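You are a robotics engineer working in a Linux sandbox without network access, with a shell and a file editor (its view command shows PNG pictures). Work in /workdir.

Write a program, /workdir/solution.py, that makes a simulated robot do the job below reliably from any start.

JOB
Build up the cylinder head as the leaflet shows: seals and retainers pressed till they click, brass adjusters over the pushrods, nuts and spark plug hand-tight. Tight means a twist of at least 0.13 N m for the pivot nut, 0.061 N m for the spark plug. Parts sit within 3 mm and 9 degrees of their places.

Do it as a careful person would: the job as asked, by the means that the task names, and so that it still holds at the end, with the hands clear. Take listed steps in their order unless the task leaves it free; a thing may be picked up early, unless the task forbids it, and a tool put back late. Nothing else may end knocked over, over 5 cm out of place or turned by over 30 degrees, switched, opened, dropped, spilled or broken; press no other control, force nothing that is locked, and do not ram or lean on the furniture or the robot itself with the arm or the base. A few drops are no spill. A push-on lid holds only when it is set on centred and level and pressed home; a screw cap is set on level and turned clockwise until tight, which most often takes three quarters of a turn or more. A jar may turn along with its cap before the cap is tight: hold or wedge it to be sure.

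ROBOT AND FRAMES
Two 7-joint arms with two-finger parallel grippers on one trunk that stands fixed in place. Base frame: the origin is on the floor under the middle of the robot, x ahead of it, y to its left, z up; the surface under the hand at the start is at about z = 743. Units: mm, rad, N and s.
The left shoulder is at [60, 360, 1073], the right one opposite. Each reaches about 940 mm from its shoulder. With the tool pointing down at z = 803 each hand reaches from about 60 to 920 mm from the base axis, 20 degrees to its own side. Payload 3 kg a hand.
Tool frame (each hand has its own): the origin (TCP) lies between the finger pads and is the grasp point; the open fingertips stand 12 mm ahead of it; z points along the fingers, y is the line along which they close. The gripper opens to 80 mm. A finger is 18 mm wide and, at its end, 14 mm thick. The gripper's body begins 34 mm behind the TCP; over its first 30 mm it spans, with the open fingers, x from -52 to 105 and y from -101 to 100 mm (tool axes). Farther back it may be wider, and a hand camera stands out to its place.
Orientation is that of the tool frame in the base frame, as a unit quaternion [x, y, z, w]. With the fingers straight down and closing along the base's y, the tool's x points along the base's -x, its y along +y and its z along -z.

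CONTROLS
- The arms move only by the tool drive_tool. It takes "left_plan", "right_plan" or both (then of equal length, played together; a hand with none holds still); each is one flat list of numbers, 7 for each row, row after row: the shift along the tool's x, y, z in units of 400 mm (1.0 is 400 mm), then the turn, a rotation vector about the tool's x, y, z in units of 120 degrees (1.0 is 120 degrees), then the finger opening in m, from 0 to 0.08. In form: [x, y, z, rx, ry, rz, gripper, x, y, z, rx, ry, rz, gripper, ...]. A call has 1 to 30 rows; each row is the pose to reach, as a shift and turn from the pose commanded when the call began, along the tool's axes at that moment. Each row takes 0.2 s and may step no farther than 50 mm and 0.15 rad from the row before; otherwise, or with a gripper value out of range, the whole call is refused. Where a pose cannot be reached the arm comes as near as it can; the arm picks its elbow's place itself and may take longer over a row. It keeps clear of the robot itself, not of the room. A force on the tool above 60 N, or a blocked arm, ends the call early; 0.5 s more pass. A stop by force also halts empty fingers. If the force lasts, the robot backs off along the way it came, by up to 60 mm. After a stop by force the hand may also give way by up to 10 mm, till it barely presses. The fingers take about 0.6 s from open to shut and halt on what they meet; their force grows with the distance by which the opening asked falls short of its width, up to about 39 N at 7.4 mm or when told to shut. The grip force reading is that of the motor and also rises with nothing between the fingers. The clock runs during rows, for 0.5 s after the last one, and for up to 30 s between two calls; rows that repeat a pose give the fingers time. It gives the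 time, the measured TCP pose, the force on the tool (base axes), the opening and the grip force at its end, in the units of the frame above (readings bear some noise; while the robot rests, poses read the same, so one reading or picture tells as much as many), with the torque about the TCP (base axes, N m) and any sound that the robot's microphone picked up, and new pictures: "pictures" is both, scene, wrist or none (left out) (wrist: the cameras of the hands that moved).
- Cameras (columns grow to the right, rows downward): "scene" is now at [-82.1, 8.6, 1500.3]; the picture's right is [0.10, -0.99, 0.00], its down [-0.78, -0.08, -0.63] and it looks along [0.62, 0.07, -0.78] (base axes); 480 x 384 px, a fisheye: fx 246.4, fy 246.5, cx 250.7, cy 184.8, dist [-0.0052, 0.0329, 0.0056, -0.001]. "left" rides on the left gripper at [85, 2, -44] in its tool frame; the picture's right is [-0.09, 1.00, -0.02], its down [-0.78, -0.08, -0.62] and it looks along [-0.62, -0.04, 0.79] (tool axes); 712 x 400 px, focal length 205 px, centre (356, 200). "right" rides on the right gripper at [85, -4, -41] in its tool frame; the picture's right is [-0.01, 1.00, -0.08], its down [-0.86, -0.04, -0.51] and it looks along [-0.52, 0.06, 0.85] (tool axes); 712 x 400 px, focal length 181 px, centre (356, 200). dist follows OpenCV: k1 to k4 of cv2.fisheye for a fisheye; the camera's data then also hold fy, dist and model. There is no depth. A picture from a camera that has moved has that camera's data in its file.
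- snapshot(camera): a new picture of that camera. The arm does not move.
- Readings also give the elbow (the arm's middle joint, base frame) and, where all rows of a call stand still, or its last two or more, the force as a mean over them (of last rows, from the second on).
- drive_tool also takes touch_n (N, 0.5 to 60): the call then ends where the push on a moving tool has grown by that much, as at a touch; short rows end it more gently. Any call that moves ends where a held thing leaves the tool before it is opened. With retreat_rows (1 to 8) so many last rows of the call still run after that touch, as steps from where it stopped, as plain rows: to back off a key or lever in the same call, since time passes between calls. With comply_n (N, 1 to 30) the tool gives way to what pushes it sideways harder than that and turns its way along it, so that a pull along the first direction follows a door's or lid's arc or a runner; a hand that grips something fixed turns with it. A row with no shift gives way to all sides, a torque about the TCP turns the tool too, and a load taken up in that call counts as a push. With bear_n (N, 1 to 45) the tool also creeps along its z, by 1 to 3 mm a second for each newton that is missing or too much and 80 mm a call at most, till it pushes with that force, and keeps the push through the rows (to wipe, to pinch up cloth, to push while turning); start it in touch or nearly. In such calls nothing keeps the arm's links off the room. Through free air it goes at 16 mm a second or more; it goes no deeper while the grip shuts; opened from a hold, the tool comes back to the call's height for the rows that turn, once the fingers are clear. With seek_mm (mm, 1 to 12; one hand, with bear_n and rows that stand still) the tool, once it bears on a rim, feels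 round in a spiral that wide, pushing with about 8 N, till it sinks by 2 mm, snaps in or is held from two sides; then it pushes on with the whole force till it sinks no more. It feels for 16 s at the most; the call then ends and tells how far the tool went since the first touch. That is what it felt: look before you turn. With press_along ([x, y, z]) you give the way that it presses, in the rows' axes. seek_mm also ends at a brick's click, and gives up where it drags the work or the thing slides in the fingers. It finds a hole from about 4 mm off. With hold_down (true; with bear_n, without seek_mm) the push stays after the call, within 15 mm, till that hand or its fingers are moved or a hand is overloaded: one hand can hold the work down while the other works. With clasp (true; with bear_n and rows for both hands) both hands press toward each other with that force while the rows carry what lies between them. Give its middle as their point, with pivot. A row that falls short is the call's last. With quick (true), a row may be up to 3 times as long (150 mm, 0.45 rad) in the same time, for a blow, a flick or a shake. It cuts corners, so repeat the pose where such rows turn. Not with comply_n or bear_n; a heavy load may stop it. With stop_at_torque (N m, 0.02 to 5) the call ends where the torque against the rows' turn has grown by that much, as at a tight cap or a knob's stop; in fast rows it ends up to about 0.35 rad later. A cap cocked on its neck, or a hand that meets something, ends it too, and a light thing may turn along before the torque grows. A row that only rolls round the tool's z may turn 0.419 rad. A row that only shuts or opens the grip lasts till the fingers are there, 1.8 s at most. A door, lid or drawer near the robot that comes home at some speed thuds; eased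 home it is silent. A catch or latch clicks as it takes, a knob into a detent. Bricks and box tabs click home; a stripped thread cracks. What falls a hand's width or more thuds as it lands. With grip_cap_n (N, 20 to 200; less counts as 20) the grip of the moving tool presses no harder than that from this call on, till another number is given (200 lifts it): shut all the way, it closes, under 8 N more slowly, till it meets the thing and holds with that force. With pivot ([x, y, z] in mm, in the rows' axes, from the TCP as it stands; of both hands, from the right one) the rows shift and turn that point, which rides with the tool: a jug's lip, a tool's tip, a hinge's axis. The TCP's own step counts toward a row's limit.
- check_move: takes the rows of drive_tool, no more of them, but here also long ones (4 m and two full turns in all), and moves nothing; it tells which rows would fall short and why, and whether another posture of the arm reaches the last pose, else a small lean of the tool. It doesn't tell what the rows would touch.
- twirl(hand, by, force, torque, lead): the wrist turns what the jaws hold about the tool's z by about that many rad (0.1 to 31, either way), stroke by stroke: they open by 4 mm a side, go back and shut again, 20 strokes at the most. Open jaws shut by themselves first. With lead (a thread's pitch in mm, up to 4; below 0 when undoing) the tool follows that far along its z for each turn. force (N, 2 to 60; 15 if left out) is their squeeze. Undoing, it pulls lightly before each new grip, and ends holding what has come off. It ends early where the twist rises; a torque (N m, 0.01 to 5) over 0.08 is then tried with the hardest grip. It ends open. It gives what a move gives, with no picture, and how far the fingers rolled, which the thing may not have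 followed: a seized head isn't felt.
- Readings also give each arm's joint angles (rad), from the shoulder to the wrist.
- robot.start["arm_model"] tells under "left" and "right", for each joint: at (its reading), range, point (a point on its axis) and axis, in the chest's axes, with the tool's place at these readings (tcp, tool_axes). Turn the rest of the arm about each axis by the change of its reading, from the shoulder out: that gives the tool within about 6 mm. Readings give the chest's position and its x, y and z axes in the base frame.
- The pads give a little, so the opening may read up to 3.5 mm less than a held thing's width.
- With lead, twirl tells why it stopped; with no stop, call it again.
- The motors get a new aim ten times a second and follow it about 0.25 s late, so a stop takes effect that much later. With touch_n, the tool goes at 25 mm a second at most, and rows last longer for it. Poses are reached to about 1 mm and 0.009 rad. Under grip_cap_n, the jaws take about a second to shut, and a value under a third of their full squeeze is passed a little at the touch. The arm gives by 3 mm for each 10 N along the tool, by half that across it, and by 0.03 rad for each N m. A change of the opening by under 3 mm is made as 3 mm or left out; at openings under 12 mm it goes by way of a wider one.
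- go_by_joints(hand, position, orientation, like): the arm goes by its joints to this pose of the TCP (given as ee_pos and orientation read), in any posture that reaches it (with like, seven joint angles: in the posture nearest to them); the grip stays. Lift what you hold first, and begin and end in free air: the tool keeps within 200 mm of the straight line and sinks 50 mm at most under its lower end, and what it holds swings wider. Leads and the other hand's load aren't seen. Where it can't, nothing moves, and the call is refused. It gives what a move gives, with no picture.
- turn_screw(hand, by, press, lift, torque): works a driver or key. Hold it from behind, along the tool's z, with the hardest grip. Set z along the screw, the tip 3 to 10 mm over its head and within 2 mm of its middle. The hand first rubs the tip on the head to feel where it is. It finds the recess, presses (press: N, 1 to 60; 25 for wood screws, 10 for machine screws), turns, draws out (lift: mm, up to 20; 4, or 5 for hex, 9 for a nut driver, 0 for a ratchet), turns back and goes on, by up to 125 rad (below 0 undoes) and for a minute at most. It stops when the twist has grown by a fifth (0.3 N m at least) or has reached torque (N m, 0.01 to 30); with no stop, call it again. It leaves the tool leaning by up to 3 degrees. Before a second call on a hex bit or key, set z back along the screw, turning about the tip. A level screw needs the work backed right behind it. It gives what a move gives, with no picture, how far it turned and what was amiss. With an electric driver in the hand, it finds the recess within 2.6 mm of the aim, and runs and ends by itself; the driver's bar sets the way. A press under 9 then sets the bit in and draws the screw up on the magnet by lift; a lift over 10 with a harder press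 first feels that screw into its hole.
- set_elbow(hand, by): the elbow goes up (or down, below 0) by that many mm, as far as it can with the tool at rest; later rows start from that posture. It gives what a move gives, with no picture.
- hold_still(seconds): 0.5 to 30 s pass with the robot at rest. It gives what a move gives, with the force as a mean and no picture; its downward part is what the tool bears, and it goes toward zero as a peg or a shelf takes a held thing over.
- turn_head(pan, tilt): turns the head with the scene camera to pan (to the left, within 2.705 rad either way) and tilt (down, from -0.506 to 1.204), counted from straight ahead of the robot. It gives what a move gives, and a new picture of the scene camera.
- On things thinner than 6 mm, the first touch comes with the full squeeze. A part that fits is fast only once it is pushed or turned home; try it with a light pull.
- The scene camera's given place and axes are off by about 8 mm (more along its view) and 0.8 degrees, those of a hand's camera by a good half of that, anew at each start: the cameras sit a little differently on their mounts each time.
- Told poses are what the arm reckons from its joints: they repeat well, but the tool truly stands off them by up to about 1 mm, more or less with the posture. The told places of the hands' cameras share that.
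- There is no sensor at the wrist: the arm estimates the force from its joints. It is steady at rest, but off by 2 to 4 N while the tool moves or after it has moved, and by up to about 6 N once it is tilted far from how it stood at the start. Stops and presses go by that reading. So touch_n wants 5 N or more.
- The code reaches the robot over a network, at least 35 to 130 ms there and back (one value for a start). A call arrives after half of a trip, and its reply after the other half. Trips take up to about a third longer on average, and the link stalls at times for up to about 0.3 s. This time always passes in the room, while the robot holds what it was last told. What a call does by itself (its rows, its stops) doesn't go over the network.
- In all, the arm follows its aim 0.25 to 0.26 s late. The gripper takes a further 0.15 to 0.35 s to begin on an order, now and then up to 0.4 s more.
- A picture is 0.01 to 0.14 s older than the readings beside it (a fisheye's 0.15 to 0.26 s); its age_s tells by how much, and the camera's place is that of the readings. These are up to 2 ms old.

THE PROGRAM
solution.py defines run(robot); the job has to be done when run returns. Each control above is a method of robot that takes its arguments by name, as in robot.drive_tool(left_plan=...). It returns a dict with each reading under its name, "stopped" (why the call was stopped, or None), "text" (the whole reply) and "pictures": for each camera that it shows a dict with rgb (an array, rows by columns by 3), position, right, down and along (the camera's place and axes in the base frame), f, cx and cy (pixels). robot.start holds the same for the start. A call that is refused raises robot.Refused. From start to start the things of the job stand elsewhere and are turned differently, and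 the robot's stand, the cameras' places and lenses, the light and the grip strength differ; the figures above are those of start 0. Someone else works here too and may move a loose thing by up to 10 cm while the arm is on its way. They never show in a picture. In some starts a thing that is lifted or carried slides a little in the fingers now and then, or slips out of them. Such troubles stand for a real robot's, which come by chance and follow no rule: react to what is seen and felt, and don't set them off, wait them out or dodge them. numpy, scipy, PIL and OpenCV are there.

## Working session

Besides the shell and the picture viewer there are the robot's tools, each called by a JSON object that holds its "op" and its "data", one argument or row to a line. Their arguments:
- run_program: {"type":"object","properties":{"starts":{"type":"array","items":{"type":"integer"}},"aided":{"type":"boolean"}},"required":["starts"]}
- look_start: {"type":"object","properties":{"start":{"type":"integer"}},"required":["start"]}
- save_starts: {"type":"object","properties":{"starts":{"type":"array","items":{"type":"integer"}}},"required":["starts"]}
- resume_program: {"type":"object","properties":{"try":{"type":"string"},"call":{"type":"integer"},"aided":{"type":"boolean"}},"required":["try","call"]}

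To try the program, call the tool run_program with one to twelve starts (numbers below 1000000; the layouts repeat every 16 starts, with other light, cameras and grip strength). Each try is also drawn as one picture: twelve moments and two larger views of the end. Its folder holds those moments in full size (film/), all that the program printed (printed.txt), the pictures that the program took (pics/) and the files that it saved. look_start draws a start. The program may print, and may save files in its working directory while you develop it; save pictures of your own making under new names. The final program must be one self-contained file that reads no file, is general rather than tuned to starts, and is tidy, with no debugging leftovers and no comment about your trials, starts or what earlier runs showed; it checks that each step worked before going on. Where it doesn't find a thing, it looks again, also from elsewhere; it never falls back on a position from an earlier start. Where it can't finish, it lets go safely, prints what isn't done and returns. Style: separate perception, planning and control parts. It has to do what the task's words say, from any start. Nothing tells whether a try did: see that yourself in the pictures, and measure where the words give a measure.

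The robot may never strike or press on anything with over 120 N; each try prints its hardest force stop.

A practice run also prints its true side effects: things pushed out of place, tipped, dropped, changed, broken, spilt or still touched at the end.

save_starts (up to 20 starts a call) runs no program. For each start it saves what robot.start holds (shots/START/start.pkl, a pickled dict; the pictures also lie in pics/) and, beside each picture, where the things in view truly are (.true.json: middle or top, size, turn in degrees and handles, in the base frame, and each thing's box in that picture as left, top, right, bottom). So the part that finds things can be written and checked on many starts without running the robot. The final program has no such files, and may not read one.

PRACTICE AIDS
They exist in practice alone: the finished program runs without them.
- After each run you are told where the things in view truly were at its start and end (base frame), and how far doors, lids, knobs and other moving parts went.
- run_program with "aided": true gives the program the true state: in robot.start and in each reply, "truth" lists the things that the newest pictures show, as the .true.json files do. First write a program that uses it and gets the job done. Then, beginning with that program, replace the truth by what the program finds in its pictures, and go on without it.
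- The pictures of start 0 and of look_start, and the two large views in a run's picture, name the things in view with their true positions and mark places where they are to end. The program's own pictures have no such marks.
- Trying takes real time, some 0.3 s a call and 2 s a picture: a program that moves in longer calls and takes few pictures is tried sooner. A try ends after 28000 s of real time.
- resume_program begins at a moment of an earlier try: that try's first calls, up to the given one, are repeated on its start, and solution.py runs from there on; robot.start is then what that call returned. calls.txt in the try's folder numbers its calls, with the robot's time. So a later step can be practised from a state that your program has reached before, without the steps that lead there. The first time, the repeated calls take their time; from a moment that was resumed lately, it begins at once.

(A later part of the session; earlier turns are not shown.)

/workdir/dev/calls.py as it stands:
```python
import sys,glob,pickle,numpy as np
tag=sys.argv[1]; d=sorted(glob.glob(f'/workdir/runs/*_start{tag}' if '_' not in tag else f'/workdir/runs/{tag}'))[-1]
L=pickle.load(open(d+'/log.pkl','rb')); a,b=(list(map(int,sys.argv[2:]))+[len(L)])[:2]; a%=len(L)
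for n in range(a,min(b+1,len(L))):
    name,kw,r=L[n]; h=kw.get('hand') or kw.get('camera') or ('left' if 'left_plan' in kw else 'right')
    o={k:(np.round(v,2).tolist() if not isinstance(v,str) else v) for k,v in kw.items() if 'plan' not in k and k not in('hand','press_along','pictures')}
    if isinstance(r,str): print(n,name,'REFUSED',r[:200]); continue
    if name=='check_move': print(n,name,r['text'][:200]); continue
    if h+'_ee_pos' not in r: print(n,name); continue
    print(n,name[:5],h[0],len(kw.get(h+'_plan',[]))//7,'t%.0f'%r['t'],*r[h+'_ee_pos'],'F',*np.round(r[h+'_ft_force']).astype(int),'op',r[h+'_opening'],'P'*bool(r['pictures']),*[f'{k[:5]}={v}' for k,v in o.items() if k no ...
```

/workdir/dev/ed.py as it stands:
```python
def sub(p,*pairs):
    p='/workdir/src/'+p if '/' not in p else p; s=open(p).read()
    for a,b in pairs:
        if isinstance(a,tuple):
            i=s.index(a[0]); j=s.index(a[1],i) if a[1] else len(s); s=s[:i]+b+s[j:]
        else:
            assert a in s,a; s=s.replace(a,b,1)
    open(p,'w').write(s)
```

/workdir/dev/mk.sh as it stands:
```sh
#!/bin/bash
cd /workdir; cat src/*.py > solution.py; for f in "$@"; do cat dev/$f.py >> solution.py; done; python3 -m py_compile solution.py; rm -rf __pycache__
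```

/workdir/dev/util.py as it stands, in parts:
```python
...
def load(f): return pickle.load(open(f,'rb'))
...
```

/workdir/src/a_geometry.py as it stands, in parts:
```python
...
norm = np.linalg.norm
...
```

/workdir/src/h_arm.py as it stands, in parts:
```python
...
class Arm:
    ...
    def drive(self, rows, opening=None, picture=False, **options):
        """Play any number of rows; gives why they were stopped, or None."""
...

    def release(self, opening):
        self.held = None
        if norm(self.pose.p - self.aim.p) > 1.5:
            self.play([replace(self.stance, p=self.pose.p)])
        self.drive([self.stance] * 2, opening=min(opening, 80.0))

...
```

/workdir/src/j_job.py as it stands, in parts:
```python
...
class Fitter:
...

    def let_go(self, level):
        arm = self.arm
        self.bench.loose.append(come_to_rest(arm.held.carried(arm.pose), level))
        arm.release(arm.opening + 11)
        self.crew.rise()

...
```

View /workdir/runs/022_start89/film.png

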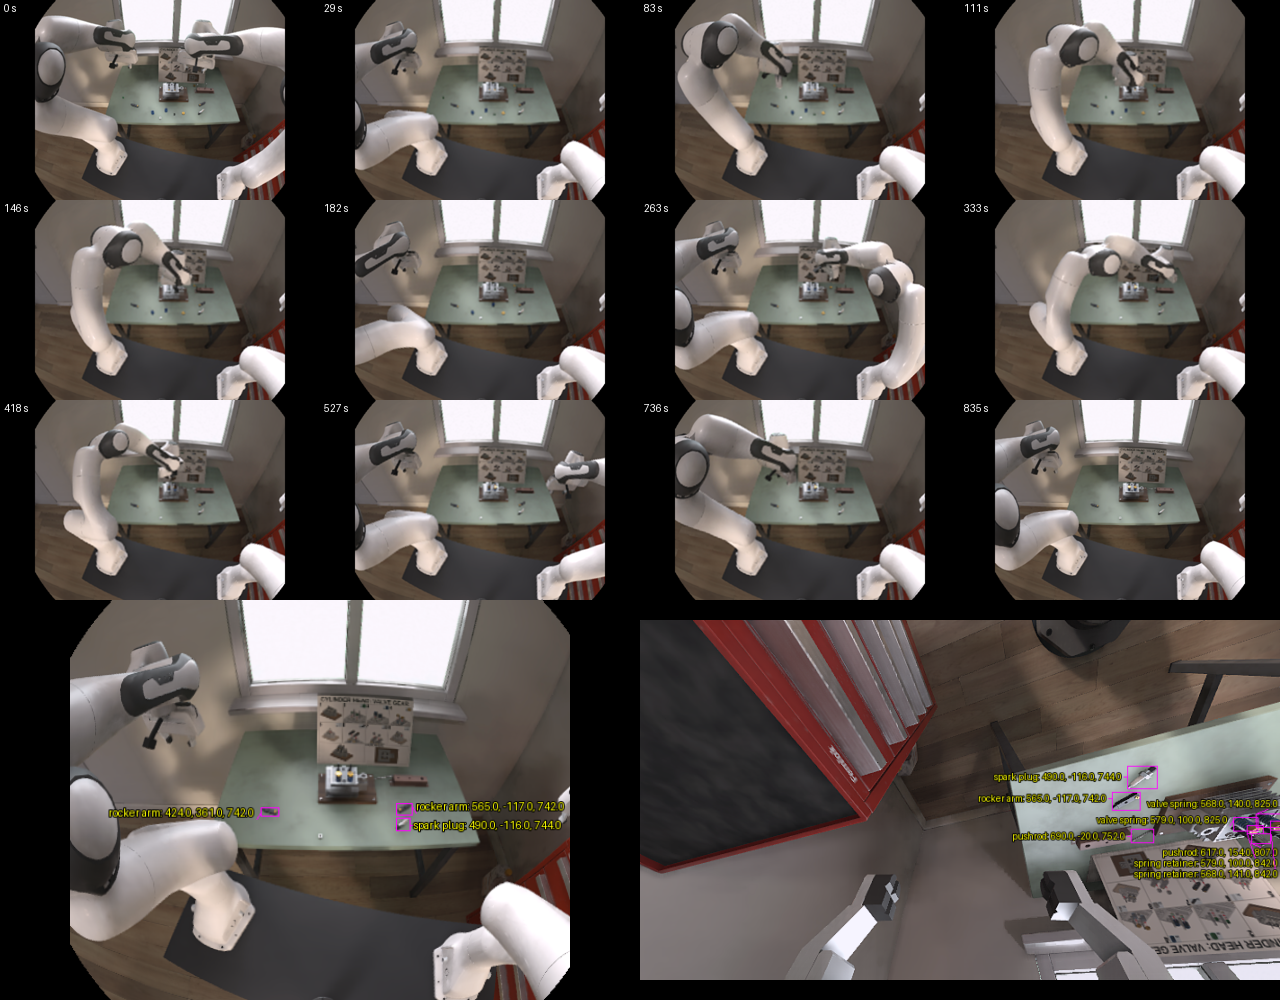

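```bash
cd /workdir/dev && cat r8.py; cat > r28.py <<'EOF'
import glob,pickle,numpy as np
nruns=0
for d in sorted(glob.glob('/workdir/runs/0*_start*')):
    try: L=pickle.load(open(d+'/log.pkl','rb'))
    except Exception: continue
    nruns+=1; grip={}
    for n,(name,kw,r) in enumerate(L):
        if name!='drive_tool' or isinstance(r,str): continue
        h='left' if 'left_plan' in kw else 'right'; pl=np.reshape(kw[h+'_plan'],(-1,7)); op=r[h+'_opening']; p=np.array(r[h+'_ee_pos'])
        if pl[:,6].max()>0: grip.pop(h,None); continue
        if h not in grip:
            if op>2: grip[h]=(p,op,r['t'],n)
        elif op<0.6*grip[h][1]:
            g=grip.pop(h); print(d[-12:],'call',n,'w %.1f'%g[1],'rise %.0f'%(p-g[0])[2],'across %.0f'%np.linalg.norm((p-g[0])[:2]),'dt %.1f'%(r['t']-g[2]),'calls',n-g[3],str(r['stopped'])[:18],r.get('heard'))
print(nruns)
EOF
python3 r28.py
```

```text
from lib import *
for tag in sys.argv[1:]:
    L=load(rundir(tag)+'/log.pkl')
    for n,(name,kw,r) in enumerate(L):
        if not isinstance(r,str) and 'left the tool' in str(r.get('stopped')):
            h='left' if 'left_plan' in kw else 'right'; p=L[n-1][2]; P=Pose(p[h+'_ee_pos'],Rotation.from_quat(p[h+'_orientation']).as_matrix())
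            row=int(r['stopped'].split('row ')[1].split()[0]); rows=P.apply(np.reshape(kw[h+'_plan'],(-1,7))[:,:3]*400)
            print(tag,n,'row',row,'dt',round(r['t']-p['t'],1),'z',(rows[:row+1,2]-P.p[2]).round(),'at',r[h+'_ee_pos'],'grip',p[h+'_gripper_force'])
            t0=min(p['truth'],key=lambda t:norm(t['centre']-P.p)); print('   was',t0['name'],t0['centre'],t0['yaw'],t0['foot_top_z'])
            for m in range(n,n+2):
                T=[t for t in L[m][2].get('truth',[]) if t['name']==t0['name']]; print('   ',m,L[m][2]['t'],[(t['centre'],t['yaw'],t['foot_top_z']) for t in T])
/016_start48 call 241 w 10.6 rise 136 across 4 dt 4.4 calls 1 stopped in row 7 ( thud
/016_start50 call 143 w 15.5 rise 49 across 9 dt 1.5 calls 1 stopped in row 5 ( None
/016_start54 call 193 w 61.0 rise 15 across 225 dt 5.4 calls 1 stopped in row 22  None
/016_start59 call 158 w 16.0 rise 124 across 1 dt 1.5 calls 1 stopped in row 5 ( None
/017_start49 call 60 w 11.5 rise 49 across 36 dt 1.8 calls 1 stopped in row 7 ( None
/017_start55 call 67 w 20.7 rise 144 across 106 dt 2.9 calls 1 stopped in row 12  None
/017_start55 call 216 w 13.4 rise 47 across 45 dt 1.8 calls 1 stopped in row 7 ( None
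/018_start79 call 140 w 19.7 rise 150 across 91 dt 3.2 calls 1 stopped in row 14  thud
/019_start81 call 182 w 5.2 rise 43 across 127 dt 42.6 calls 18 stopped in row 8 ( None
/019_start87 call 62 w 11.4 rise 136 across 75 dt 2.8 calls 1 stopped in row 11  None
/019_start87 call 220 w 5.3 rise 106 across 241 dt 3.9 calls 1 stopped in row 16  None
/021_start81 call 177 w 5.2 rise 108 across 293 dt 3.9 calls 1 stopped in row 17  thud
/021_start81 call 241 w 6.1 rise 47 across 8 dt 1.6 calls 1 stopped in row 4 ( None
/021_start81 call 671 w 5.8 rise 47 across 8 dt 1.3 calls 1 stopped in row 4 ( None
/021_start89 call 140 w 19.8 rise 109 across 67 dt 2.7 calls 1 stopped in row 10  None
/021_start91 call 105 w 21.1 rise 46 across 11 dt 1.4 calls 1 stopped in row 5 ( None
/022_start92 call 76 w 11.9 rise 20 across 34 dt 8.2 calls 2 None None
/022_start92 call 265 w 22.0 rise 46 across 4 dt 1.3 calls 1 stopped in row 4 ( None
/022_start92 call 391 w 14.0 rise 68 across 80 dt 5.0 calls 1 stopped in row 22  None
62
```

```bash
cd /workdir && cat > dev/x.py <<'EOF'
from ed import sub
sub('h_arm.py',('''    def release(self, opening):
        self.held = None''','''    def release(self, opening, rows=2):
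        self.held = None'''),('self.drive([self.stance] * 2, opening=min(opening, 80.0))','self.drive([self.stance] * rows, opening=min(opening, 80.0))'))
sub('j_job.py',('''    def let_go(self, level):
        arm = self.arm
''','''    def let_go(self, level):
        """Release a part by degrees, so that a round one comes to rest between the pads and does not roll off."""
        arm = self.arm
'''),('''        arm.release(arm.opening + 11)
''','''        arm.release(arm.opening + 5, rows=12)
        arm.release(arm.opening + 6)
'''))
EOF
cd dev && python3 x.py && cd .. && dev/mk.sh rec && du -sh runs && df -h /workdir | tail -1
```

```text
3.8G	runs
/dev/vda        252G  5.9G   76G   8% /
```

{"op": "run_program", "data": {
  "starts": [100,101,102,103,104,105,106,107,108,109],
  "aided": true
}}

```text
start 100: the program ran to its end; ended at 465 s after 175 calls; force stops 0; side effects: none; picture: runs/023_start100/film.png
truly, at the start (base frame, mm): valve spring middle [726.0, -303.0, 754.0], turned 171.0 degrees; pushrod middle [709.0, -360.0, 788.0], turned 96.0 degrees; rocker arm middle [493.0, -186.0, 750.0], turned -139.0 degrees; valve spring middle [507.0, -106.0, 754.0], turned 97.0 degrees; pushrod middle [698.0, -429.0, 788.0], turned 83.0 degrees; rocker arm middle [500.0, -459.0, 750.0], turned -145.0 degrees; spring retainer middle [623.0, 58.0, 745.0], turned -110.0 degrees; pivot nut middle [552.0, -84.0, 748.0], turned 31.0 degrees; stem seal middle [459.0, -345.0, 747.0], turned -128.0 degrees; spring retainer middle [593.0, -564.0, 745.0], turned -14.0 degrees; pivot nut middle [558.0, 10.0, 748.0], turned -115.0 degrees; spark plug middle [470.0, -270.0, 751.0], turned -9.0 degrees
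truly, at the end (base frame, mm): valve spring middle [726.0, -303.0, 754.0], turned 171.0 degrees; pushrod middle [709.0, -360.0, 788.0], turned 96.0 degrees; rocker arm middle [493.0, -186.0, 750.0], turned -139.0 degrees; valve spring middle [507.0, -106.0, 754.0], turned 97.0 degrees; pushrod middle [698.0, -429.0, 788.0], turned 83.0 degrees; rocker arm middle [500.0, -459.0, 750.0], turned -145.0 degrees; stem seal middle [654.0, -171.0, 825.0], turned 151.0 degrees; spring retainer middle [623.0, 58.0, 745.0], turned -110.0 degrees; pivot nut middle [552.0, -84.0, 748.0], turned 31.0 degrees; stem seal middle [670.0, -133.0, 828.0], turned -128.0 degrees; spring retainer middle [593.0, -564.0, 745.0], turned -14.0 degrees; pivot nut middle [558.0, 10.0, 748.0], turned -115.0 degrees; spark plug middle [470.0, -270.0, 751.0], turned -9.0 degrees
the seal has slid in the fingers
seal: it is not on the head
seal: it is nowhere to be seen
seal: it is nowhere to be seen
seal: it is nowhere to be seen
seal: it is nowhere to be seen
seal: it is nowhere to be seen
seal: it is nowhere to be seen
Stopped: Impasse('the seal could not be fitted')
Not done: seal, spring, spring, retainer, retainer, pushrod, pushrod, rocker, rocker, nut, nut, plug

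start 101: the program ran to its end; ended at 1214 s after 310 calls; force stops 0; side effects: none; picture: runs/023_start101/film.png
truly, at the start (base frame, mm): valve spring middle [543.0, -18.0, 750.0], turned 2.0 degrees; pushrod middle [706.0, -358.0, 784.0], turned 83.0 degrees; rocker arm middle [621.0, -346.0, 746.0], turned 66.0 degrees; valve spring middle [669.0, 123.0, 750.0], turned -71.0 degrees; pushrod middle [700.0, -405.0, 784.0], turned 83.0 degrees; rocker arm middle [502.0, -159.0, 746.0], turned 2.0 degrees; stem seal middle [547.0, -143.0, 742.0], turned 122.0 degrees; spring retainer middle [606.0, -284.0, 741.0], turned -19.0 degrees; pivot nut middle [647.0, -422.0, 743.0], turned 94.0 degrees; stem seal middle [577.0, 27.0, 742.0], turned 177.0 degrees; pivot nut middle [557.0, -272.0, 743.0], turned 111.0 degrees; spark plug middle [670.0, -247.0, 765.0], turned -44.0 degrees
truly, at the end (base frame, mm): valve spring middle [665.0, -150.0, 829.0], turned 2.0 degrees; pushrod middle [720.0, -114.0, 811.0], turned 89.0 degrees; rocker arm middle [690.0, -153.0, 861.0], turned -97.0 degrees; valve spring middle [671.0, -108.0, 829.0], turned -71.0 degrees; pushrod middle [715.0, -157.0, 811.0], turned 89.0 degrees; rocker arm middle [695.0, -111.0, 861.0], turned -97.0 degrees; spring retainer middle [671.0, -108.0, 847.0], turned -59.0 degrees; pivot nut middle [696.0, -111.0, 869.0], turned 180.0 degrees; spring retainer middle [666.0, -150.0, 847.0], turned 59.0 degrees; pivot nut middle [690.0, -153.0, 869.0], turned -118.0 degrees; spark plug middle [684.0, -205.0, 838.0], turned -164.0 degrees
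rocker: the rocker is not where it was
The cylinder head is built up.

start 102: the program ran to its end; ended at 1135 s after 367 calls; force stops 0; side effects: none; picture: runs/023_start102/film.png
truly, at the start (base frame, mm): valve spring middle [645.0, 47.0, 751.0], turned -74.0 degrees; pushrod middle [527.0, -540.0, 784.0], turned 56.0 degrees; rocker arm middle [642.0, -176.0, 747.0], turned 61.0 degrees; valve spring middle [806.0, -229.0, 751.0], turned -122.0 degrees; pushrod middle [501.0, -579.0, 784.0], turned 56.0 degrees; rocker arm middle [726.0, -248.0, 747.0], turned 63.0 degrees; spring retainer middle [707.0, -32.0, 742.0], turned -122.0 degrees; pivot nut middle [763.0, -184.0, 744.0], turned 152.0 degrees; stem seal middle [516.0, -272.0, 743.0], turned 20.0 degrees; spring retainer middle [527.0, -218.0, 742.0], turned -142.0 degrees; pivot nut middle [330.0, -583.0, 744.0], turned 62.0 degrees; spark plug middle [339.0, -526.0, 748.0], turned -108.0 degrees
truly, at the end (base frame, mm): valve spring middle [611.0, -302.0, 827.0], turned -74.0 degrees; pushrod middle [627.0, -363.0, 810.0], turned 51.0 degrees; rocker arm middle [632.0, -316.0, 858.0], turned -124.0 degrees; valve spring middle [588.0, -336.0, 827.0], turned -102.0 degrees; pushrod middle [650.0, -329.0, 810.0], turned 51.0 degrees; rocker arm middle [609.0, -350.0, 858.0], turned -124.0 degrees; spring retainer middle [587.0, -336.0, 844.0], turned -122.0 degrees; pivot nut middle [631.0, -316.0, 866.0], turned 88.0 degrees; stem seal middle [611.0, -302.0, 824.0], turned 16.0 degrees; spring retainer middle [611.0, -302.0, 844.0], turned -141.0 degrees; pivot nut middle [608.0, -350.0, 866.0], turned 85.0 degrees; spark plug middle [579.0, -392.0, 836.0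], turned -88.0 degrees
The cylinder head is built up.

start 103: the program ran to its end; ended at 1113 s after 315 calls; force stops 0; side effects: none; picture: runs/023_start103/film.png
truly, at the start (base frame, mm): valve spring middle [509.0, 83.0, 752.0], turned -84.0 degrees; pushrod middle [635.0, -382.0, 788.0], turned 81.0 degrees; rocker arm middle [560.0, 165.0, 747.0], turned 166.0 degrees; valve spring middle [635.0, -38.0, 752.0], turned -13.0 degrees; pushrod middle [627.0, -432.0, 788.0], turned 81.0 degrees; rocker arm middle [701.0, -12.0, 747.0], turned 102.0 degrees; stem seal middle [488.0, -224.0, 743.0], turned -131.0 degrees; spring retainer middle [504.0, 182.0, 742.0], turned 164.0 degrees; pivot nut middle [529.0, -326.0, 744.0], turned -165.0 degrees; spring retainer middle [694.0, -400.0, 742.0], turned -60.0 degrees; pivot nut middle [454.0, 142.0, 744.0], turned 100.0 degrees; spark plug middle [586.0, -448.0, 748.0], turned 67.0 degrees
truly, at the end (base frame, mm): valve spring middle [605.0, -132.0, 835.0], turned -84.0 degrees; pushrod middle [651.0, -184.0, 816.0], turned 83.0 degrees; rocker arm middle [631.0, -136.0, 869.0], turned -98.0 degrees; valve spring middle [599.0, -176.0, 835.0], turned -12.0 degrees; pushrod middle [657.0, -139.0, 816.0], turned 83.0 degrees; rocker arm middle [623.0, -181.0, 869.0], turned -98.0 degrees; spring retainer middle [605.0, -132.0, 853.0], turned 164.0 degrees; pivot nut middle [631.0, -136.0, 877.0], turned 59.0 degrees; spring retainer middle [598.0, -176.0, 853.0], turned 124.0 degrees; pivot nut middle [624.0, -180.0, 877.0], turned -18.0 degrees; spark plug middle [616.0, -234.0, 844.0], turned -98.0 degrees
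spring: the spring is not where it was
The cylinder head is built up.

start 104: the program ran to its end; ended at 1358 s after 595 calls; force stops 1, the hardest at 177 N; side effects: none; picture: runs/023_start104/film.png
truly, at the start (base frame, mm): valve spring middle [679.0, 241.0, 750.0], turned -150.0 degrees; pushrod middle [769.0, -224.0, 784.0], turned 91.0 degrees; rocker arm middle [570.0, 184.0, 746.0], turned -14.0 degrees; valve spring middle [542.0, 294.0, 750.0], turned -80.0 degrees; pushrod middle [770.0, -272.0, 784.0], turned 91.0 degrees; rocker arm middle [580.0, -298.0, 746.0], turned -150.0 degrees; stem seal middle [607.0, -211.0, 742.0], turned -115.0 degrees; spring retainer middle [515.0, 78.0, 741.0], turned -88.0 degrees; pivot nut middle [581.0, -63.0, 743.0], turned 30.0 degrees; spring retainer middle [877.0, 277.0, 741.0], turned 174.0 degrees; pivot nut middle [623.0, 216.0, 743.0], turned -104.0 degrees; spark plug middle [692.0, -264.0, 747.0], turned -163.0 degrees
truly, at the end (base frame, mm): valve spring middle [698.0, 19.0, 829.0], turned -150.0 degrees; rocker arm middle [723.0, 18.0, 860.0], turned -88.0 degrees; valve spring middle [700.0, -24.0, 829.0], turned -80.0 degrees; rocker arm middle [724.0, -24.0, 860.0], turned -89.0 degrees; spring retainer middle [700.0, -24.0, 846.0], turned -85.0 degrees; pivot nut middle [724.0, 19.0, 869.0], turned -54.0 degrees; spring retainer middle [699.0, 18.0, 846.0], turned 173.0 degrees; pivot nut middle [564.0, -5.0, 744.0], turned 135.0 degrees; spark plug middle [692.0, -264.0, 747.0], turned -163.0 degrees
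seal: the seal slipped out of the fingers
seal: the seal lies another way
seal: it does not come fast; it may be upside down or cocked
seal: the grip missed
seal: the seal lies another way
retainer: the retainer slipped out of the fingers
nut: the nut slipped out of the fingers
nut: the nut lies another way
nut: the nut slipped out of the fingers
Stopped: Impasse('the nut could not be fitted')
Not done: nut, plug

start 105: the program ran to its end; ended at 1255 s after 363 calls; force stops 0; side effects: none; picture: runs/023_start105/film.png
truly, at the start (base frame, mm): valve spring middle [438.0, 129.0, 746.0], turned -169.0 degrees; pushrod middle [674.0, -56.0, 780.0], turned 92.0 degrees; rocker arm middle [424.0, 361.0, 742.0], turned 176.0 degrees; valve spring middle [395.0, 213.0, 746.0], turned 61.0 degrees; pushrod middle [703.0, -125.0, 780.0], turned 104.0 degrees; rocker arm middle [565.0, -117.0, 742.0], turned 43.0 degrees; stem seal middle [424.0, 67.0, 739.0], turned -8.0 degrees; spring retainer middle [745.0, -38.0, 738.0], turned -103.0 degrees; pivot nut middle [368.0, 152.0, 740.0], turned 64.0 degrees; stem seal middle [469.0, 479.0, 739.0], turned -58.0 degrees; spring retainer middle [449.0, 8.0, 738.0], turned 160.0 degrees; spark plug middle [490.0, -116.0, 744.0], turned -34.0 degrees
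truly, at the end (base frame, mm): valve spring middle [578.0, 100.0, 825.0], turned -168.0 degrees; pushrod middle [617.0, 153.0, 807.0], turned 96.0 degrees; rocker arm middle [593.0, 148.0, 856.0], turned -76.0 degrees; valve spring middle [569.0, 141.0, 825.0], turned 60.0 degrees; pushrod middle [627.0, 113.0, 807.0], turned 111.0 degrees; rocker arm middle [602.0, 107.0, 856.0], turned -76.0 degrees; spring retainer middle [568.0, 141.0, 842.0], turned -84.0 degrees; pivot nut middle [603.0, 107.0, 864.0], turned 69.0 degrees; spring retainer middle [579.0, 100.0, 842.0], turned 159.0 degrees; pivot nut middle [592.0, 147.0, 864.0], turned 130.0 degrees; spark plug middle [616.0, 57.0, 833.0], turned 21.0 degrees
rocker: the rocker slipped out of the fingers
rocker: the rocker lies another way
rocker: the rocker lies another way
The cylinder head is built up.

start 106: the program ran to its end; ended at 484 s after 225 calls; force stops 0; side effects: none; picture: runs/023_start106/film.png
truly, at the start (base frame, mm): valve spring middle [379.0, -89.0, 753.0], turned 72.0 degrees; pushrod middle [598.0, -303.0, 789.0], turned 88.0 degrees; rocker arm middle [459.0, -263.0, 749.0], turned -141.0 degrees; valve spring middle [615.0, 33.0, 753.0], turned 166.0 degrees; pushrod middle [598.0, -377.0, 789.0], turned 86.0 degrees; rocker arm middle [360.0, -318.0, 749.0], turned 5.0 degrees; stem seal middle [457.0, 106.0, 745.0], turned 79.0 degrees; spring retainer middle [537.0, 130.0, 744.0], turned -72.0 degrees; pivot nut middle [556.0, -482.0, 746.0], turned 42.0 degrees; stem seal middle [459.0, 39.0, 745.0], turned -96.0 degrees; spring retainer middle [469.0, -481.0, 744.0], turned 131.0 degrees; pivot nut middle [520.0, 257.0, 746.0], turned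 7.0 degrees; spark plug middle [652.0, -458.0, 750.0], turned -36.0 degrees
truly, at the end (base frame, mm): valve spring middle [172.0, -29.0, 56.0], turned 28.0 degrees; pushrod middle [598.0, -303.0, 789.0], turned 88.0 degrees; rocker arm middle [459.0, -263.0, 749.0], turned -141.0 degrees; valve spring middle [553.0, -80.0, 835.0], turned -154.0 degrees; pushrod middle [598.0, -377.0, 789.0], turned 86.0 degrees; rocker arm middle [360.0, -318.0, 749.0], turned 5.0 degrees; spring retainer middle [537.0, 130.0, 744.0], turned -72.0 degrees; pivot nut middle [556.0, -482.0, 746.0], turned 42.0 degrees; stem seal middle [550.0, -124.0, 831.0], turned -98.0 degrees; spring retainer middle [469.0, -481.0, 744.0], turned 131.0 degrees; pivot nut middle [520.0, 257.0, 746.0], turned 7.0 degrees; spark plug middle [652.0, -458.0, 750.0], turned -36.0 degrees
spring: the spring slipped out of the fingers
spring: it is nowhere to be seen
spring: it is nowhere to be seen
spring: it is nowhere to be seen
spring: it is nowhere to be seen
spring: it is nowhere to be seen
spring: it is nowhere to be seen
Stopped: Impasse('the spring could not be fitted')
Not done: spring, retainer, retainer, pushrod, pushrod, rocker, rocker, nut, nut, plug

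start 107: the program ran to its end; ended at 1063 s after 287 calls; force stops 0; side effects: none; picture: runs/023_start107/film.png
truly, at the start (base frame, mm): valve spring middle [538.0, 556.0, 749.0], turned 17.0 degrees; pushrod middle [723.0, 7.0, 786.0], turned 100.0 degrees; rocker arm middle [678.0, -43.0, 745.0], turned -157.0 degrees; valve spring middle [577.0, 323.0, 749.0], turned -177.0 degrees; pushrod middle [740.0, -68.0, 786.0], turned 100.0 degrees; rocker arm middle [511.0, 85.0, 745.0], turned 64.0 degrees; stem seal middle [456.0, 507.0, 741.0], turned 72.0 degrees; spring retainer middle [525.0, 408.0, 740.0], turned 169.0 degrees; pivot nut middle [675.0, 328.0, 742.0], turned -15.0 degrees; stem seal middle [496.0, -40.0, 741.0], turned -102.0 degrees; spring retainer middle [546.0, -62.0, 740.0], turned -117.0 degrees; pivot nut middle [498.0, 212.0, 742.0], turned 137.0 degrees; spark plug middle [837.0, -96.0, 746.0], turned 81.0 degrees
truly, at the end (base frame, mm): valve spring middle [623.0, 211.0, 835.0], turned 17.0 degrees; pushrod middle [684.0, 174.0, 815.0], turned 100.0 degrees; rocker arm middle [657.0, 170.0, 869.0], turned -81.0 degrees; valve spring middle [631.0, 165.0, 835.0], turned -176.0 degrees; rocker arm middle [651.0, 216.0, 869.0], turned -80.0 degrees; spring retainer middle [632.0, 166.0, 854.0], turned 170.0 degrees; pivot nut middle [658.0, 170.0, 878.0], turned 37.0 degrees; spring retainer middle [624.0, 211.0, 854.0], turned -116.0 degrees; pivot nut middle [650.0, 215.0, 878.0], turned 95.0 degrees; spark plug middle [668.0, 115.0, 844.0], turned 164.0 degrees; top tool cabinet drawer middle [80.0, -777.0, 848.0], slid to 0.0 (shut 0.0, open 375.0)
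truly, parts that move: top tool cabinet drawer slides from 0 (shut) to 375 (open) mm: 0 at the start, 0 to 0 on the way, 0 at the end
spring: the spring is not where it was
The cylinder head is built up.

start 108: the program ran to its end; ended at 1038 s after 258 calls; force stops 0; side effects: none; picture: runs/023_start108/film.png
truly, at the start (base frame, mm): valve spring middle [567.0, 314.0, 747.0], turned 8.0 degrees; pushrod middle [778.0, -191.0, 784.0], turned 86.0 degrees; rocker arm middle [599.0, 3.0, 742.0], turned -74.0 degrees; valve spring middle [549.0, 115.0, 747.0], turned -170.0 degrees; pushrod middle [774.0, -243.0, 784.0], turned 86.0 degrees; rocker arm middle [626.0, -221.0, 742.0], turned -86.0 degrees; stem seal middle [719.0, 263.0, 738.0], turned 167.0 degrees; spring retainer middle [533.0, -258.0, 737.0], turned -56.0 degrees; pivot nut middle [600.0, 123.0, 739.0], turned 150.0 degrees; stem seal middle [594.0, 211.0, 738.0], turned -60.0 degrees; spring retainer middle [792.0, 403.0, 737.0], turned 117.0 degrees; pivot nut middle [764.0, -353.0, 739.0], turned -60.0 degrees; spark plug middle [518.0, -132.0, 743.0], turned -178.0 degrees
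truly, at the end (base frame, mm): valve spring middle [729.0, 55.0, 833.0], turned 8.0 degrees; pushrod middle [780.0, 5.0, 814.0], turned 81.0 degrees; rocker arm middle [755.0, 53.0, 868.0], turned -94.0 degrees; valve spring middle [725.0, 10.0, 833.0], turned -170.0 degrees; pushrod middle [784.0, 51.0, 814.0], turned 90.0 degrees; rocker arm middle [752.0, 7.0, 868.0], turned -94.0 degrees; spring retainer middle [725.0, 9.0, 852.0], turned -56.0 degrees; pivot nut middle [756.0, 54.0, 877.0], turned -126.0 degrees; spring retainer middle [729.0, 56.0, 852.0], turned 130.0 degrees; pivot nut middle [753.0, 7.0, 877.0], turned -65.0 degrees; spark plug middle [748.0, -50.0, 843.0], turned 137.0 degrees
The cylinder head is built up.

start 109: the program ran to its end; ended at 1097 s after 288 calls; force stops 0; side effects: none; picture: runs/023_start109/film.png
truly, at the start (base frame, mm): valve spring middle [406.0, 20.0, 752.0], turned -131.0 degrees; pushrod middle [680.0, -87.0, 790.0], turned 104.0 degrees; rocker arm middle [684.0, 42.0, 766.0], turned 86.0 degrees; valve spring middle [418.0, 170.0, 752.0], turned 29.0 degrees; pushrod middle [692.0, -138.0, 790.0], turned 104.0 degrees; rocker arm middle [367.0, 249.0, 747.0], turned -18.0 degrees; spring retainer middle [475.0, 409.0, 742.0], turned -72.0 degrees; pivot nut middle [592.0, -130.0, 745.0], turned 79.0 degrees; stem seal middle [557.0, 421.0, 744.0], turned -20.0 degrees; spring retainer middle [377.0, 361.0, 742.0], turned -19.0 degrees; pivot nut middle [489.0, 41.0, 745.0], turned -116.0 degrees; spark plug middle [447.0, 327.0, 749.0], turned -107.0 degrees; leaflet middle [848.0, 96.0, 861.0], turned -80.0 degrees
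truly, at the end (base frame, mm): valve spring middle [556.0, 133.0, 839.0], turned -131.0 degrees; pushrod middle [610.0, 145.0, 819.0], turned 108.0 degrees; rocker arm middle [595.0, 94.0, 874.0], turned -76.0 degrees; valve spring middle [567.0, 87.0, 839.0], turned 30.0 degrees; pushrod middle [622.0, 100.0, 819.0], turned 110.0 degrees; rocker arm middle [583.0, 139.0, 874.0], turned -77.0 degrees; spring retainer middle [568.0, 87.0, 858.0], turned -72.0 degrees; pivot nut middle [584.0, 139.0, 883.0], turned -170.0 degrees; spring retainer middle [557.0, 132.0, 858.0], turned -19.0 degrees; pivot nut middle [595.0, 94.0, 883.0], turned -32.0 degrees; spark plug middle [608.0, 38.0, 848.0], turned -36.0 degrees
spring: the spring is not where it was
The cylinder head is built up.
```

```bash
cd /workdir/dev && python3 calls.py 023_start104 1 | grep -n -i -E "force|block|overl" | head; python3 calls.py 023_start104 1 | grep -E "left the tool|snap|thud" | head -30
```

```text
119:119 drive r 2 t204 689.0 -21.6 841.6 F -4 0 2 op 7.5 P the force on the tool passed its limit at 177 N (the reading  
38 drive r 1 t93 698.8 18.7 842.9 F -3 -2 14 op 9.5   snap 
46 drive r 19 t110 647.1 -131.6 897.9 F 0 1 0 op 0.0  the held thing left the tool thud 
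150 snapshot
157 drive r 8 t290 700.0 -23.8 835.2 F 2 1 0 op 10.8  bear_=9 seek_=3 it sank and bears again, or is held from two sides snap 
164 snapshot
192 drive l 19 t363 679.0 24.6 900.2 F -1 0 0 op 0.0  the held thing left the tool thud 
196 snapshot
216 drive l 1 t407 699.4 18.4 862.2 F -5 4 19 op 11.6   snap 
237 drive l 1 t441 700.1 -23.6 862.4 F -3 4 14 op 11.4   snap 
319 drive l 19 t790 712.8 2.7 907.0 F -1 0 -1 op 0.0  the held thing left the tool  
354 drive l 6 t882 564.1 -4.7 796.7 F -1 -2 1 op 0.0  the held thing left the tool  
359 snapshot
```

```bash
cd /workdir/dev && python3 calls.py 023_start100 13 70 | cut -c1-110
```

```text
13 drive r 9 t42 579.6 -237.4 983.8 F 1 1 0 op 80.1 P   
14 drive r 9 t45 505.9 -179.8 983.6 F 0 3 -1 op 80.1 P   
15 drive r 8 t47 607.2 -79.6 983.5 F 1 0 -1 op 80.1 P   
16 check_move every row is in reach
17 drive r 13 t62 459.4 -344.7 808.2 F 0 1 -1 op 29.4 P   
18 drive r 14 t66 459.5 -344.7 758.6 F 1 2 -1 op 29.4 P   
19 drive r 2 t67 459.5 -344.8 758.7 F 1 3 -1 op 10.4 P   
20 drive r 20 t72 670.1 -132.7 892.5 F 0 0 -1 op 10.4    
21 drive r 6 t74 669.8 -132.8 878.1 F 1 1 0 op 10.4 P   
22 drive r 3 t75 670.1 -132.8 876.0 F 1 1 0 op 10.4    
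23 drive r 15 t78 669.8 -133.4 840.8 F -1 0 2 op 10.4  TOUCH  
24 drive r 2 t80 669.8 -133.3 840.8 F -1 1 2 op 19.3    
25 drive r 5 t82 670.0 -133.5 899.3 F 0 0 -1 op 19.3    
26 drive r 3 t83 670.2 -132.4 899.1 F 0 0 0 op 50.4 P   
27 drive r 5 t84 669.2 -132.2 876.0 F 0 1 1 op 16.5 P   
28 drive r 9 t87 670.4 -133.9 848.0 F 2 0 1 op 16.5    
29 drive r 2 t88 670.5 -133.7 848.2 F 3 1 1 op 8.7    
30 drive r 4 t90 671.0 -133.9 846.3 F 3 0 1 op 8.7  TOUCH  
31 drive r 1 t91 670.8 -133.8 846.2 F 3 0 6 op 8.7    
32 drive r 1 t92 671.1 -133.6 846.1 F -1 -1 12 op 8.7    
33 drive r 1 t92 671.1 -133.6 846.0 F 0 0 16 op 8.7    
34 drive r 1 t93 671.1 -133.6 845.9 F -3 -1 22 op 8.7    
35 drive r 1 t94 670.2 -133.7 845.0 F -3 -2 26 op 8.7   snap 
36 drive r 3 t95 670.3 -133.7 845.2 F 3 1 0 op 8.7    
37 drive r 5 t97 669.9 -133.9 899.7 F 1 0 -1 op 8.7    
38 drive r 3 t99 670.1 -132.8 899.2 F 0 0 -1 op 50.4 P   
39 drive r 16 t103 329.2 -539.8 1108.7 F 1 0 0 op 50.4    
40 check_move every row is in reach
41 drive l 21 t108 754.7 -47.6 808.6 F 1 1 0 op 30.0 P   
42 drive l 14 t111 754.7 -48.7 759.2 F -2 0 -2 op 30.0 P   
43 drive l 2 t113 754.8 -48.5 758.8 F -1 1 -1 op 10.4 P   
44 drive l 25 t118 663.2 -172.8 891.7 F 1 0 0 op 10.4    
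45 drive l 6 t120 662.8 -172.6 877.3 F 0 1 0 op 10.4 P   
46 drive l 9 t123 651.8 -171.5 890.6 F -1 0 0 op 10.4    
47 drive l 6 t125 651.8 -171.2 876.9 F 1 0 1 op 10.4 P   
48 drive l 3 t126 651.5 -172.6 875.0 F 0 2 0 op 10.4    
49 drive l 15 t128 651.2 -172.2 869.0 F 0 2 0 op 10.4  TOUCH  
50 drive l 8 t131 650.5 -171.3 857.7 F 0 3 1 op 10.4  bear_=9 seek_=3 it sank and bears again, or is held from
51 drive l 9 t132 650.2 -171.5 857.6 F 0 3 0 op 10.4  TOUCH  
52 drive l 8 t135 649.0 -171.0 837.0 F 0 0 0 op 10.4  bear_=9 seek_=5 it sank and bears again, or is held from
53 drive l 1 t136 649.4 -170.6 837.3 F 0 0 4 op 10.4    
54 drive l 1 t137 649.3 -170.5 837.3 F 0 0 1 op 10.4    
55 drive l 2 t138 650.1 -170.5 837.4 F -1 1 0 op 19.3    
56 drive l 4 t140 650.2 -170.2 884.4 F 2 1 -2 op 19.3    
57 drive l 12 t143 635.1 -147.0 852.0 F -1 0 0 op 50.4 P   
58 drive l 11 t146 635.0 -147.3 881.3 F 1 0 0 op 50.4 P   
59 drive l 15 t149 634.9 -147.3 881.5 F -1 0 0 op 50.4 P   
60 drive l 21 t154 330.4 539.6 1108.9 F 2 1 -1 op 50.4    
61 set_e l 0 t156 330.3 540.0 1110.2 F 2 1 -1 op 50.4  by=250   
62 drive r 15 t159 666.0 -174.3 899.4 F 2 2 -3 op 50.4 P   
63 drive r 10 t162 665.7 -174.7 899.5 F 1 2 1 op 50.4 P   
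64 drive r 15 t166 665.8 -174.2 899.7 F 1 2 0 op 50.4 P   
65 drive r 10 t168 635.5 -170.7 912.0 F 1 1 -2 op 80.1 P   
66 drive r 14 t172 656.6 -202.4 911.9 F 0 3 -2 op 80.1 P   
67 set_e r 0 t173 656.5 -202.2 912.1 F 1 3 -1 op 80.1  by=250   
68 snapshot
69 drive r 22 t178 653.0 -146.6 911.6 F 2 1 -2 op 80.1 P   
70 drive r 11 t182 526.2 -438.4 983.4 F 3 1 -3 op 80.1 P   
```

```bash
cd /workdir/dev && python3 calls.py 023_start104 46 160 | cut -c1-130 | awk 'NR<22 || NR>62'; python3 -c "
import pickle
L=pickle.load(open('/workdir/runs/023_start104/log.pkl','rb'))
print(L[119][2]['stopped'])
for n in (117,118,119): print([ (t['centre'],t['foot_top_z']) for t in L[n][2].get('truth',[]) if 'seal' in t['name']], L[n][2]['right_orientation'])
"
```

```text
46 drive r 19 t110 647.1 -131.6 897.9 F 0 1 0 op 0.0  the held thing left the tool thud 
47 drive r 4 t111 617.3 -131.3 907.7 F 2 1 1 op 80.0 P   
48 drive r 14 t114 642.6 -160.9 907.7 F 3 1 0 op 80.0 P   
49 drive r 22 t119 632.0 -105.8 908.0 F 2 0 0 op 80.0 P   
50 check_move right hand would fall short: row 3, 4, 5, 6, 7, 8, 9 (row 3: joint 7 at its end (1 is at the shoulder); short by 5.0
51 check_move right hand would fall short: row 3, 4, 5, 6, 7, 8, 9 (row 3: joint 7 at its end (1 is at the shoulder); short by 5.0
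52 check_move right hand would fall short: row 4, 5, 6, 7, 8, 9 (row 4: joint 2, 7 at its end (1 is at the shoulder); short by 2.0
53 check_move right hand would fall short: row 4, 5, 6, 7, 8 (row 4: joint 2, 7 at its end (1 is at the shoulder); short by 2.0 mm
54 check_move right hand would fall short: row 4, 5, 6, 7 (row 4: joint 2, 7 at its end (1 is at the shoulder); short by 2.0 mm an
55 check_move right hand would fall short: row 4, 5, 6, 7, 8 (row 4: joint 2, 7 at its end (1 is at the shoulder); short by 2.0 mm
56 check_move right hand would fall short: row 3, 4, 5, 6, 7, 8 (row 3: joint 7 at its end (1 is at the shoulder); short by 5.0 mm
57 check_move right hand would fall short: row 3, 4, 5, 6, 7, 8, 9 (row 3: joint 7 at its end (1 is at the shoulder); short by 5.0
58 check_move every row is in reach
59 drive r 16 t125 616.1 -150.3 799.8 F 2 2 -1 op 29.8 P   
60 check_move every row is in reach
61 drive r 4 t127 617.6 -149.6 802.6 F 2 1 0 op 29.8 P   
62 drive r 14 t131 618.8 -149.4 752.7 F 2 1 2 op 29.8 P   
63 drive r 2 t132 618.9 -149.3 752.9 F 2 1 2 op 10.8 P   
64 drive r 17 t136 700.3 -23.5 888.2 F 2 1 -1 op 10.8    
65 drive r 6 t138 701.4 -24.0 875.1 F 2 1 0 op 10.8 P   
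66 drive r 2 t139 700.8 -24.3 873.3 F 1 0 0 op 10.8    
108 drive r 1 t185 699.8 -23.6 842.3 F -5 -4 49 op 9.1    
109 drive r 1 t186 699.7 -23.6 842.3 F -3 -3 50 op 9.1    
110 drive r 1 t187 699.7 -23.6 842.3 F -1 -2 51 op 9.1    
111 drive r 1 t188 699.7 -23.6 842.3 F -2 -2 52 op 9.1    
112 drive r 3 t189 700.0 -23.5 842.6 F 2 1 3 op 9.1    
113 drive r 5 t190 699.8 -23.8 897.5 F 3 1 0 op 9.1    
114 drive r 3 t192 699.8 -23.8 897.6 F 1 2 -1 op 49.9 P   
115 check_move every row is in reach
116 drive r 25 t198 691.3 -22.6 900.9 F 0 0 0 op 20.9    
117 drive r 3 t200 691.3 -22.3 888.5 F 0 0 0 op 20.9 P   
118 drive r 14 t203 691.0 -22.6 839.0 F 0 0 -1 op 20.9 P   
119 drive r 2 t204 689.0 -21.6 841.6 F -4 0 2 op 7.5 P the force on the tool passed its limit at 177 N (the reading  
120 drive r 2 t206 689.6 -21.2 841.4 F 1 1 -1 op 20.5    
121 drive r 5 t207 689.2 -21.2 894.2 F 1 0 -1 op 20.5    
122 check_move right hand would fall short: row 6, 7 (row 6: joint 7 at its end (1 is at the shoulder); short by 6.0 mm and 0.506 
123 check_move every row is in reach
124 drive r 2 t209 691.8 -21.6 888.4 F 1 1 1 op 20.5 P   
125 drive r 14 t212 691.2 -22.1 838.3 F 1 1 0 op 20.5 P   
126 drive r 2 t214 691.2 -22.1 838.3 F 2 1 0 op 10.1 P   
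127 drive r 24 t219 568.0 -173.9 777.9 F 2 1 0 op 10.1    
128 drive r 11 t222 567.6 -174.5 757.7 F 0 0 -1 op 10.1  TOUCH  
129 drive r 12 t225 568.4 -174.1 757.6 F 2 1 -2 op 15.2    
130 drive r 2 t227 568.4 -174.1 757.6 F 1 1 -2 op 21.2    
131 drive r 4 t228 567.7 -173.9 793.8 F 3 0 -1 op 21.2    
132 drive r 16 t232 330.5 -540.1 1109.7 F 2 3 -1 op 21.2    
133 check_move every row is in reach
134 drive l 21 t237 567.7 -165.6 802.4 F 0 -2 -2 op 30.2 P   
135 check_move every row is in reach
136 drive l 4 t239 568.1 -169.6 802.0 F 2 -1 -1 op 30.2 P   
137 drive l 14 t242 567.1 -169.1 751.9 F 1 -2 0 op 30.2 P   
138 drive l 2 t244 567.1 -169.1 751.8 F 0 -2 0 op 10.8 P   
139 drive l 21 t248 640.2 -204.1 771.5 F -2 -1 3 op 10.8    
140 drive l 11 t251 640.1 -203.5 751.9 F -2 -3 3 op 10.8  TOUCH  
141 drive l 12 t254 640.2 -203.5 751.9 F -2 -2 3 op 15.9    
142 drive l 2 t256 640.2 -203.5 752.0 F -2 -2 3 op 21.8    
143 drive l 4 t257 639.6 -203.4 790.6 F -1 -1 3 op 21.8    
144 drive l 24 t263 356.2 479.0 1084.4 F -1 -1 1 op 21.8    
145 drive l 3 t264 330.1 540.3 1110.8 F -1 -1 1 op 21.8    
146 set_e l 0 t265 330.5 540.3 1110.2 F 0 -1 0 op 21.8  by=250   
147 check_move every row is in reach
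148 drive r 16 t269 646.7 -202.4 803.7 F 1 1 -1 op 30.2 P   
149 set_e r 0 t270 646.7 -202.6 803.9 F 1 0 0 op 30.2  by=250   
150 snapshot
151 drive r 14 t274 644.9 -203.0 752.8 F 2 1 0 op 30.2 P   
152 drive r 2 t275 644.9 -203.1 752.7 F 2 1 0 op 10.8 P   
153 drive r 17 t279 697.6 -24.0 889.6 F 2 0 0 op 10.8    
154 drive r 6 t281 698.2 -24.6 875.1 F 2 1 -1 op 10.8 P   
155 drive r 2 t282 697.8 -23.4 872.9 F 2 1 -1 op 10.8    
156 drive r 15 t284 698.3 -23.1 857.4 F 2 0 0 op 10.8  TOUCH  
157 drive r 8 t290 700.0 -23.8 835.2 F 2 1 0 op 10.8  bear_=9 seek_=3 it sank and bears again, or is held from two sides snap 
158 drive r 2 t290 700.0 -23.8 835.2 F 1 0 4 op 10.8    
159 drive r 1 t291 700.0 -23.8 835.2 F 2 1 0 op 10.8    
160 drive r 2 t293 700.0 -23.8 835.1 F 2 1 -1 op 19.8    
stopped in row 1 (right hand): the force on the tool passed its limit at 177 N (the readings are from after the stop); the commanded pose is now the measured one
[([700.0, -24.0, 825.0], [820.0, 830.0]), ([699.0, 18.0, 825.0], [820.0, 830.0])] [0.92, -0.089, 0.38, 0.033]
[([700.0, -24.0, 825.0], [820.0, 830.0]), ([699.0, 18.0, 825.0], [820.0, 830.0])] [0.919, -0.087, 0.383, 0.037]
[([700.0, -24.0, 825.0], [820.0, 830.0]), ([699.0, 18.0, 825.0], [820.0, 830.0])] [0.919, -0.089, 0.383, 0.036]
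```

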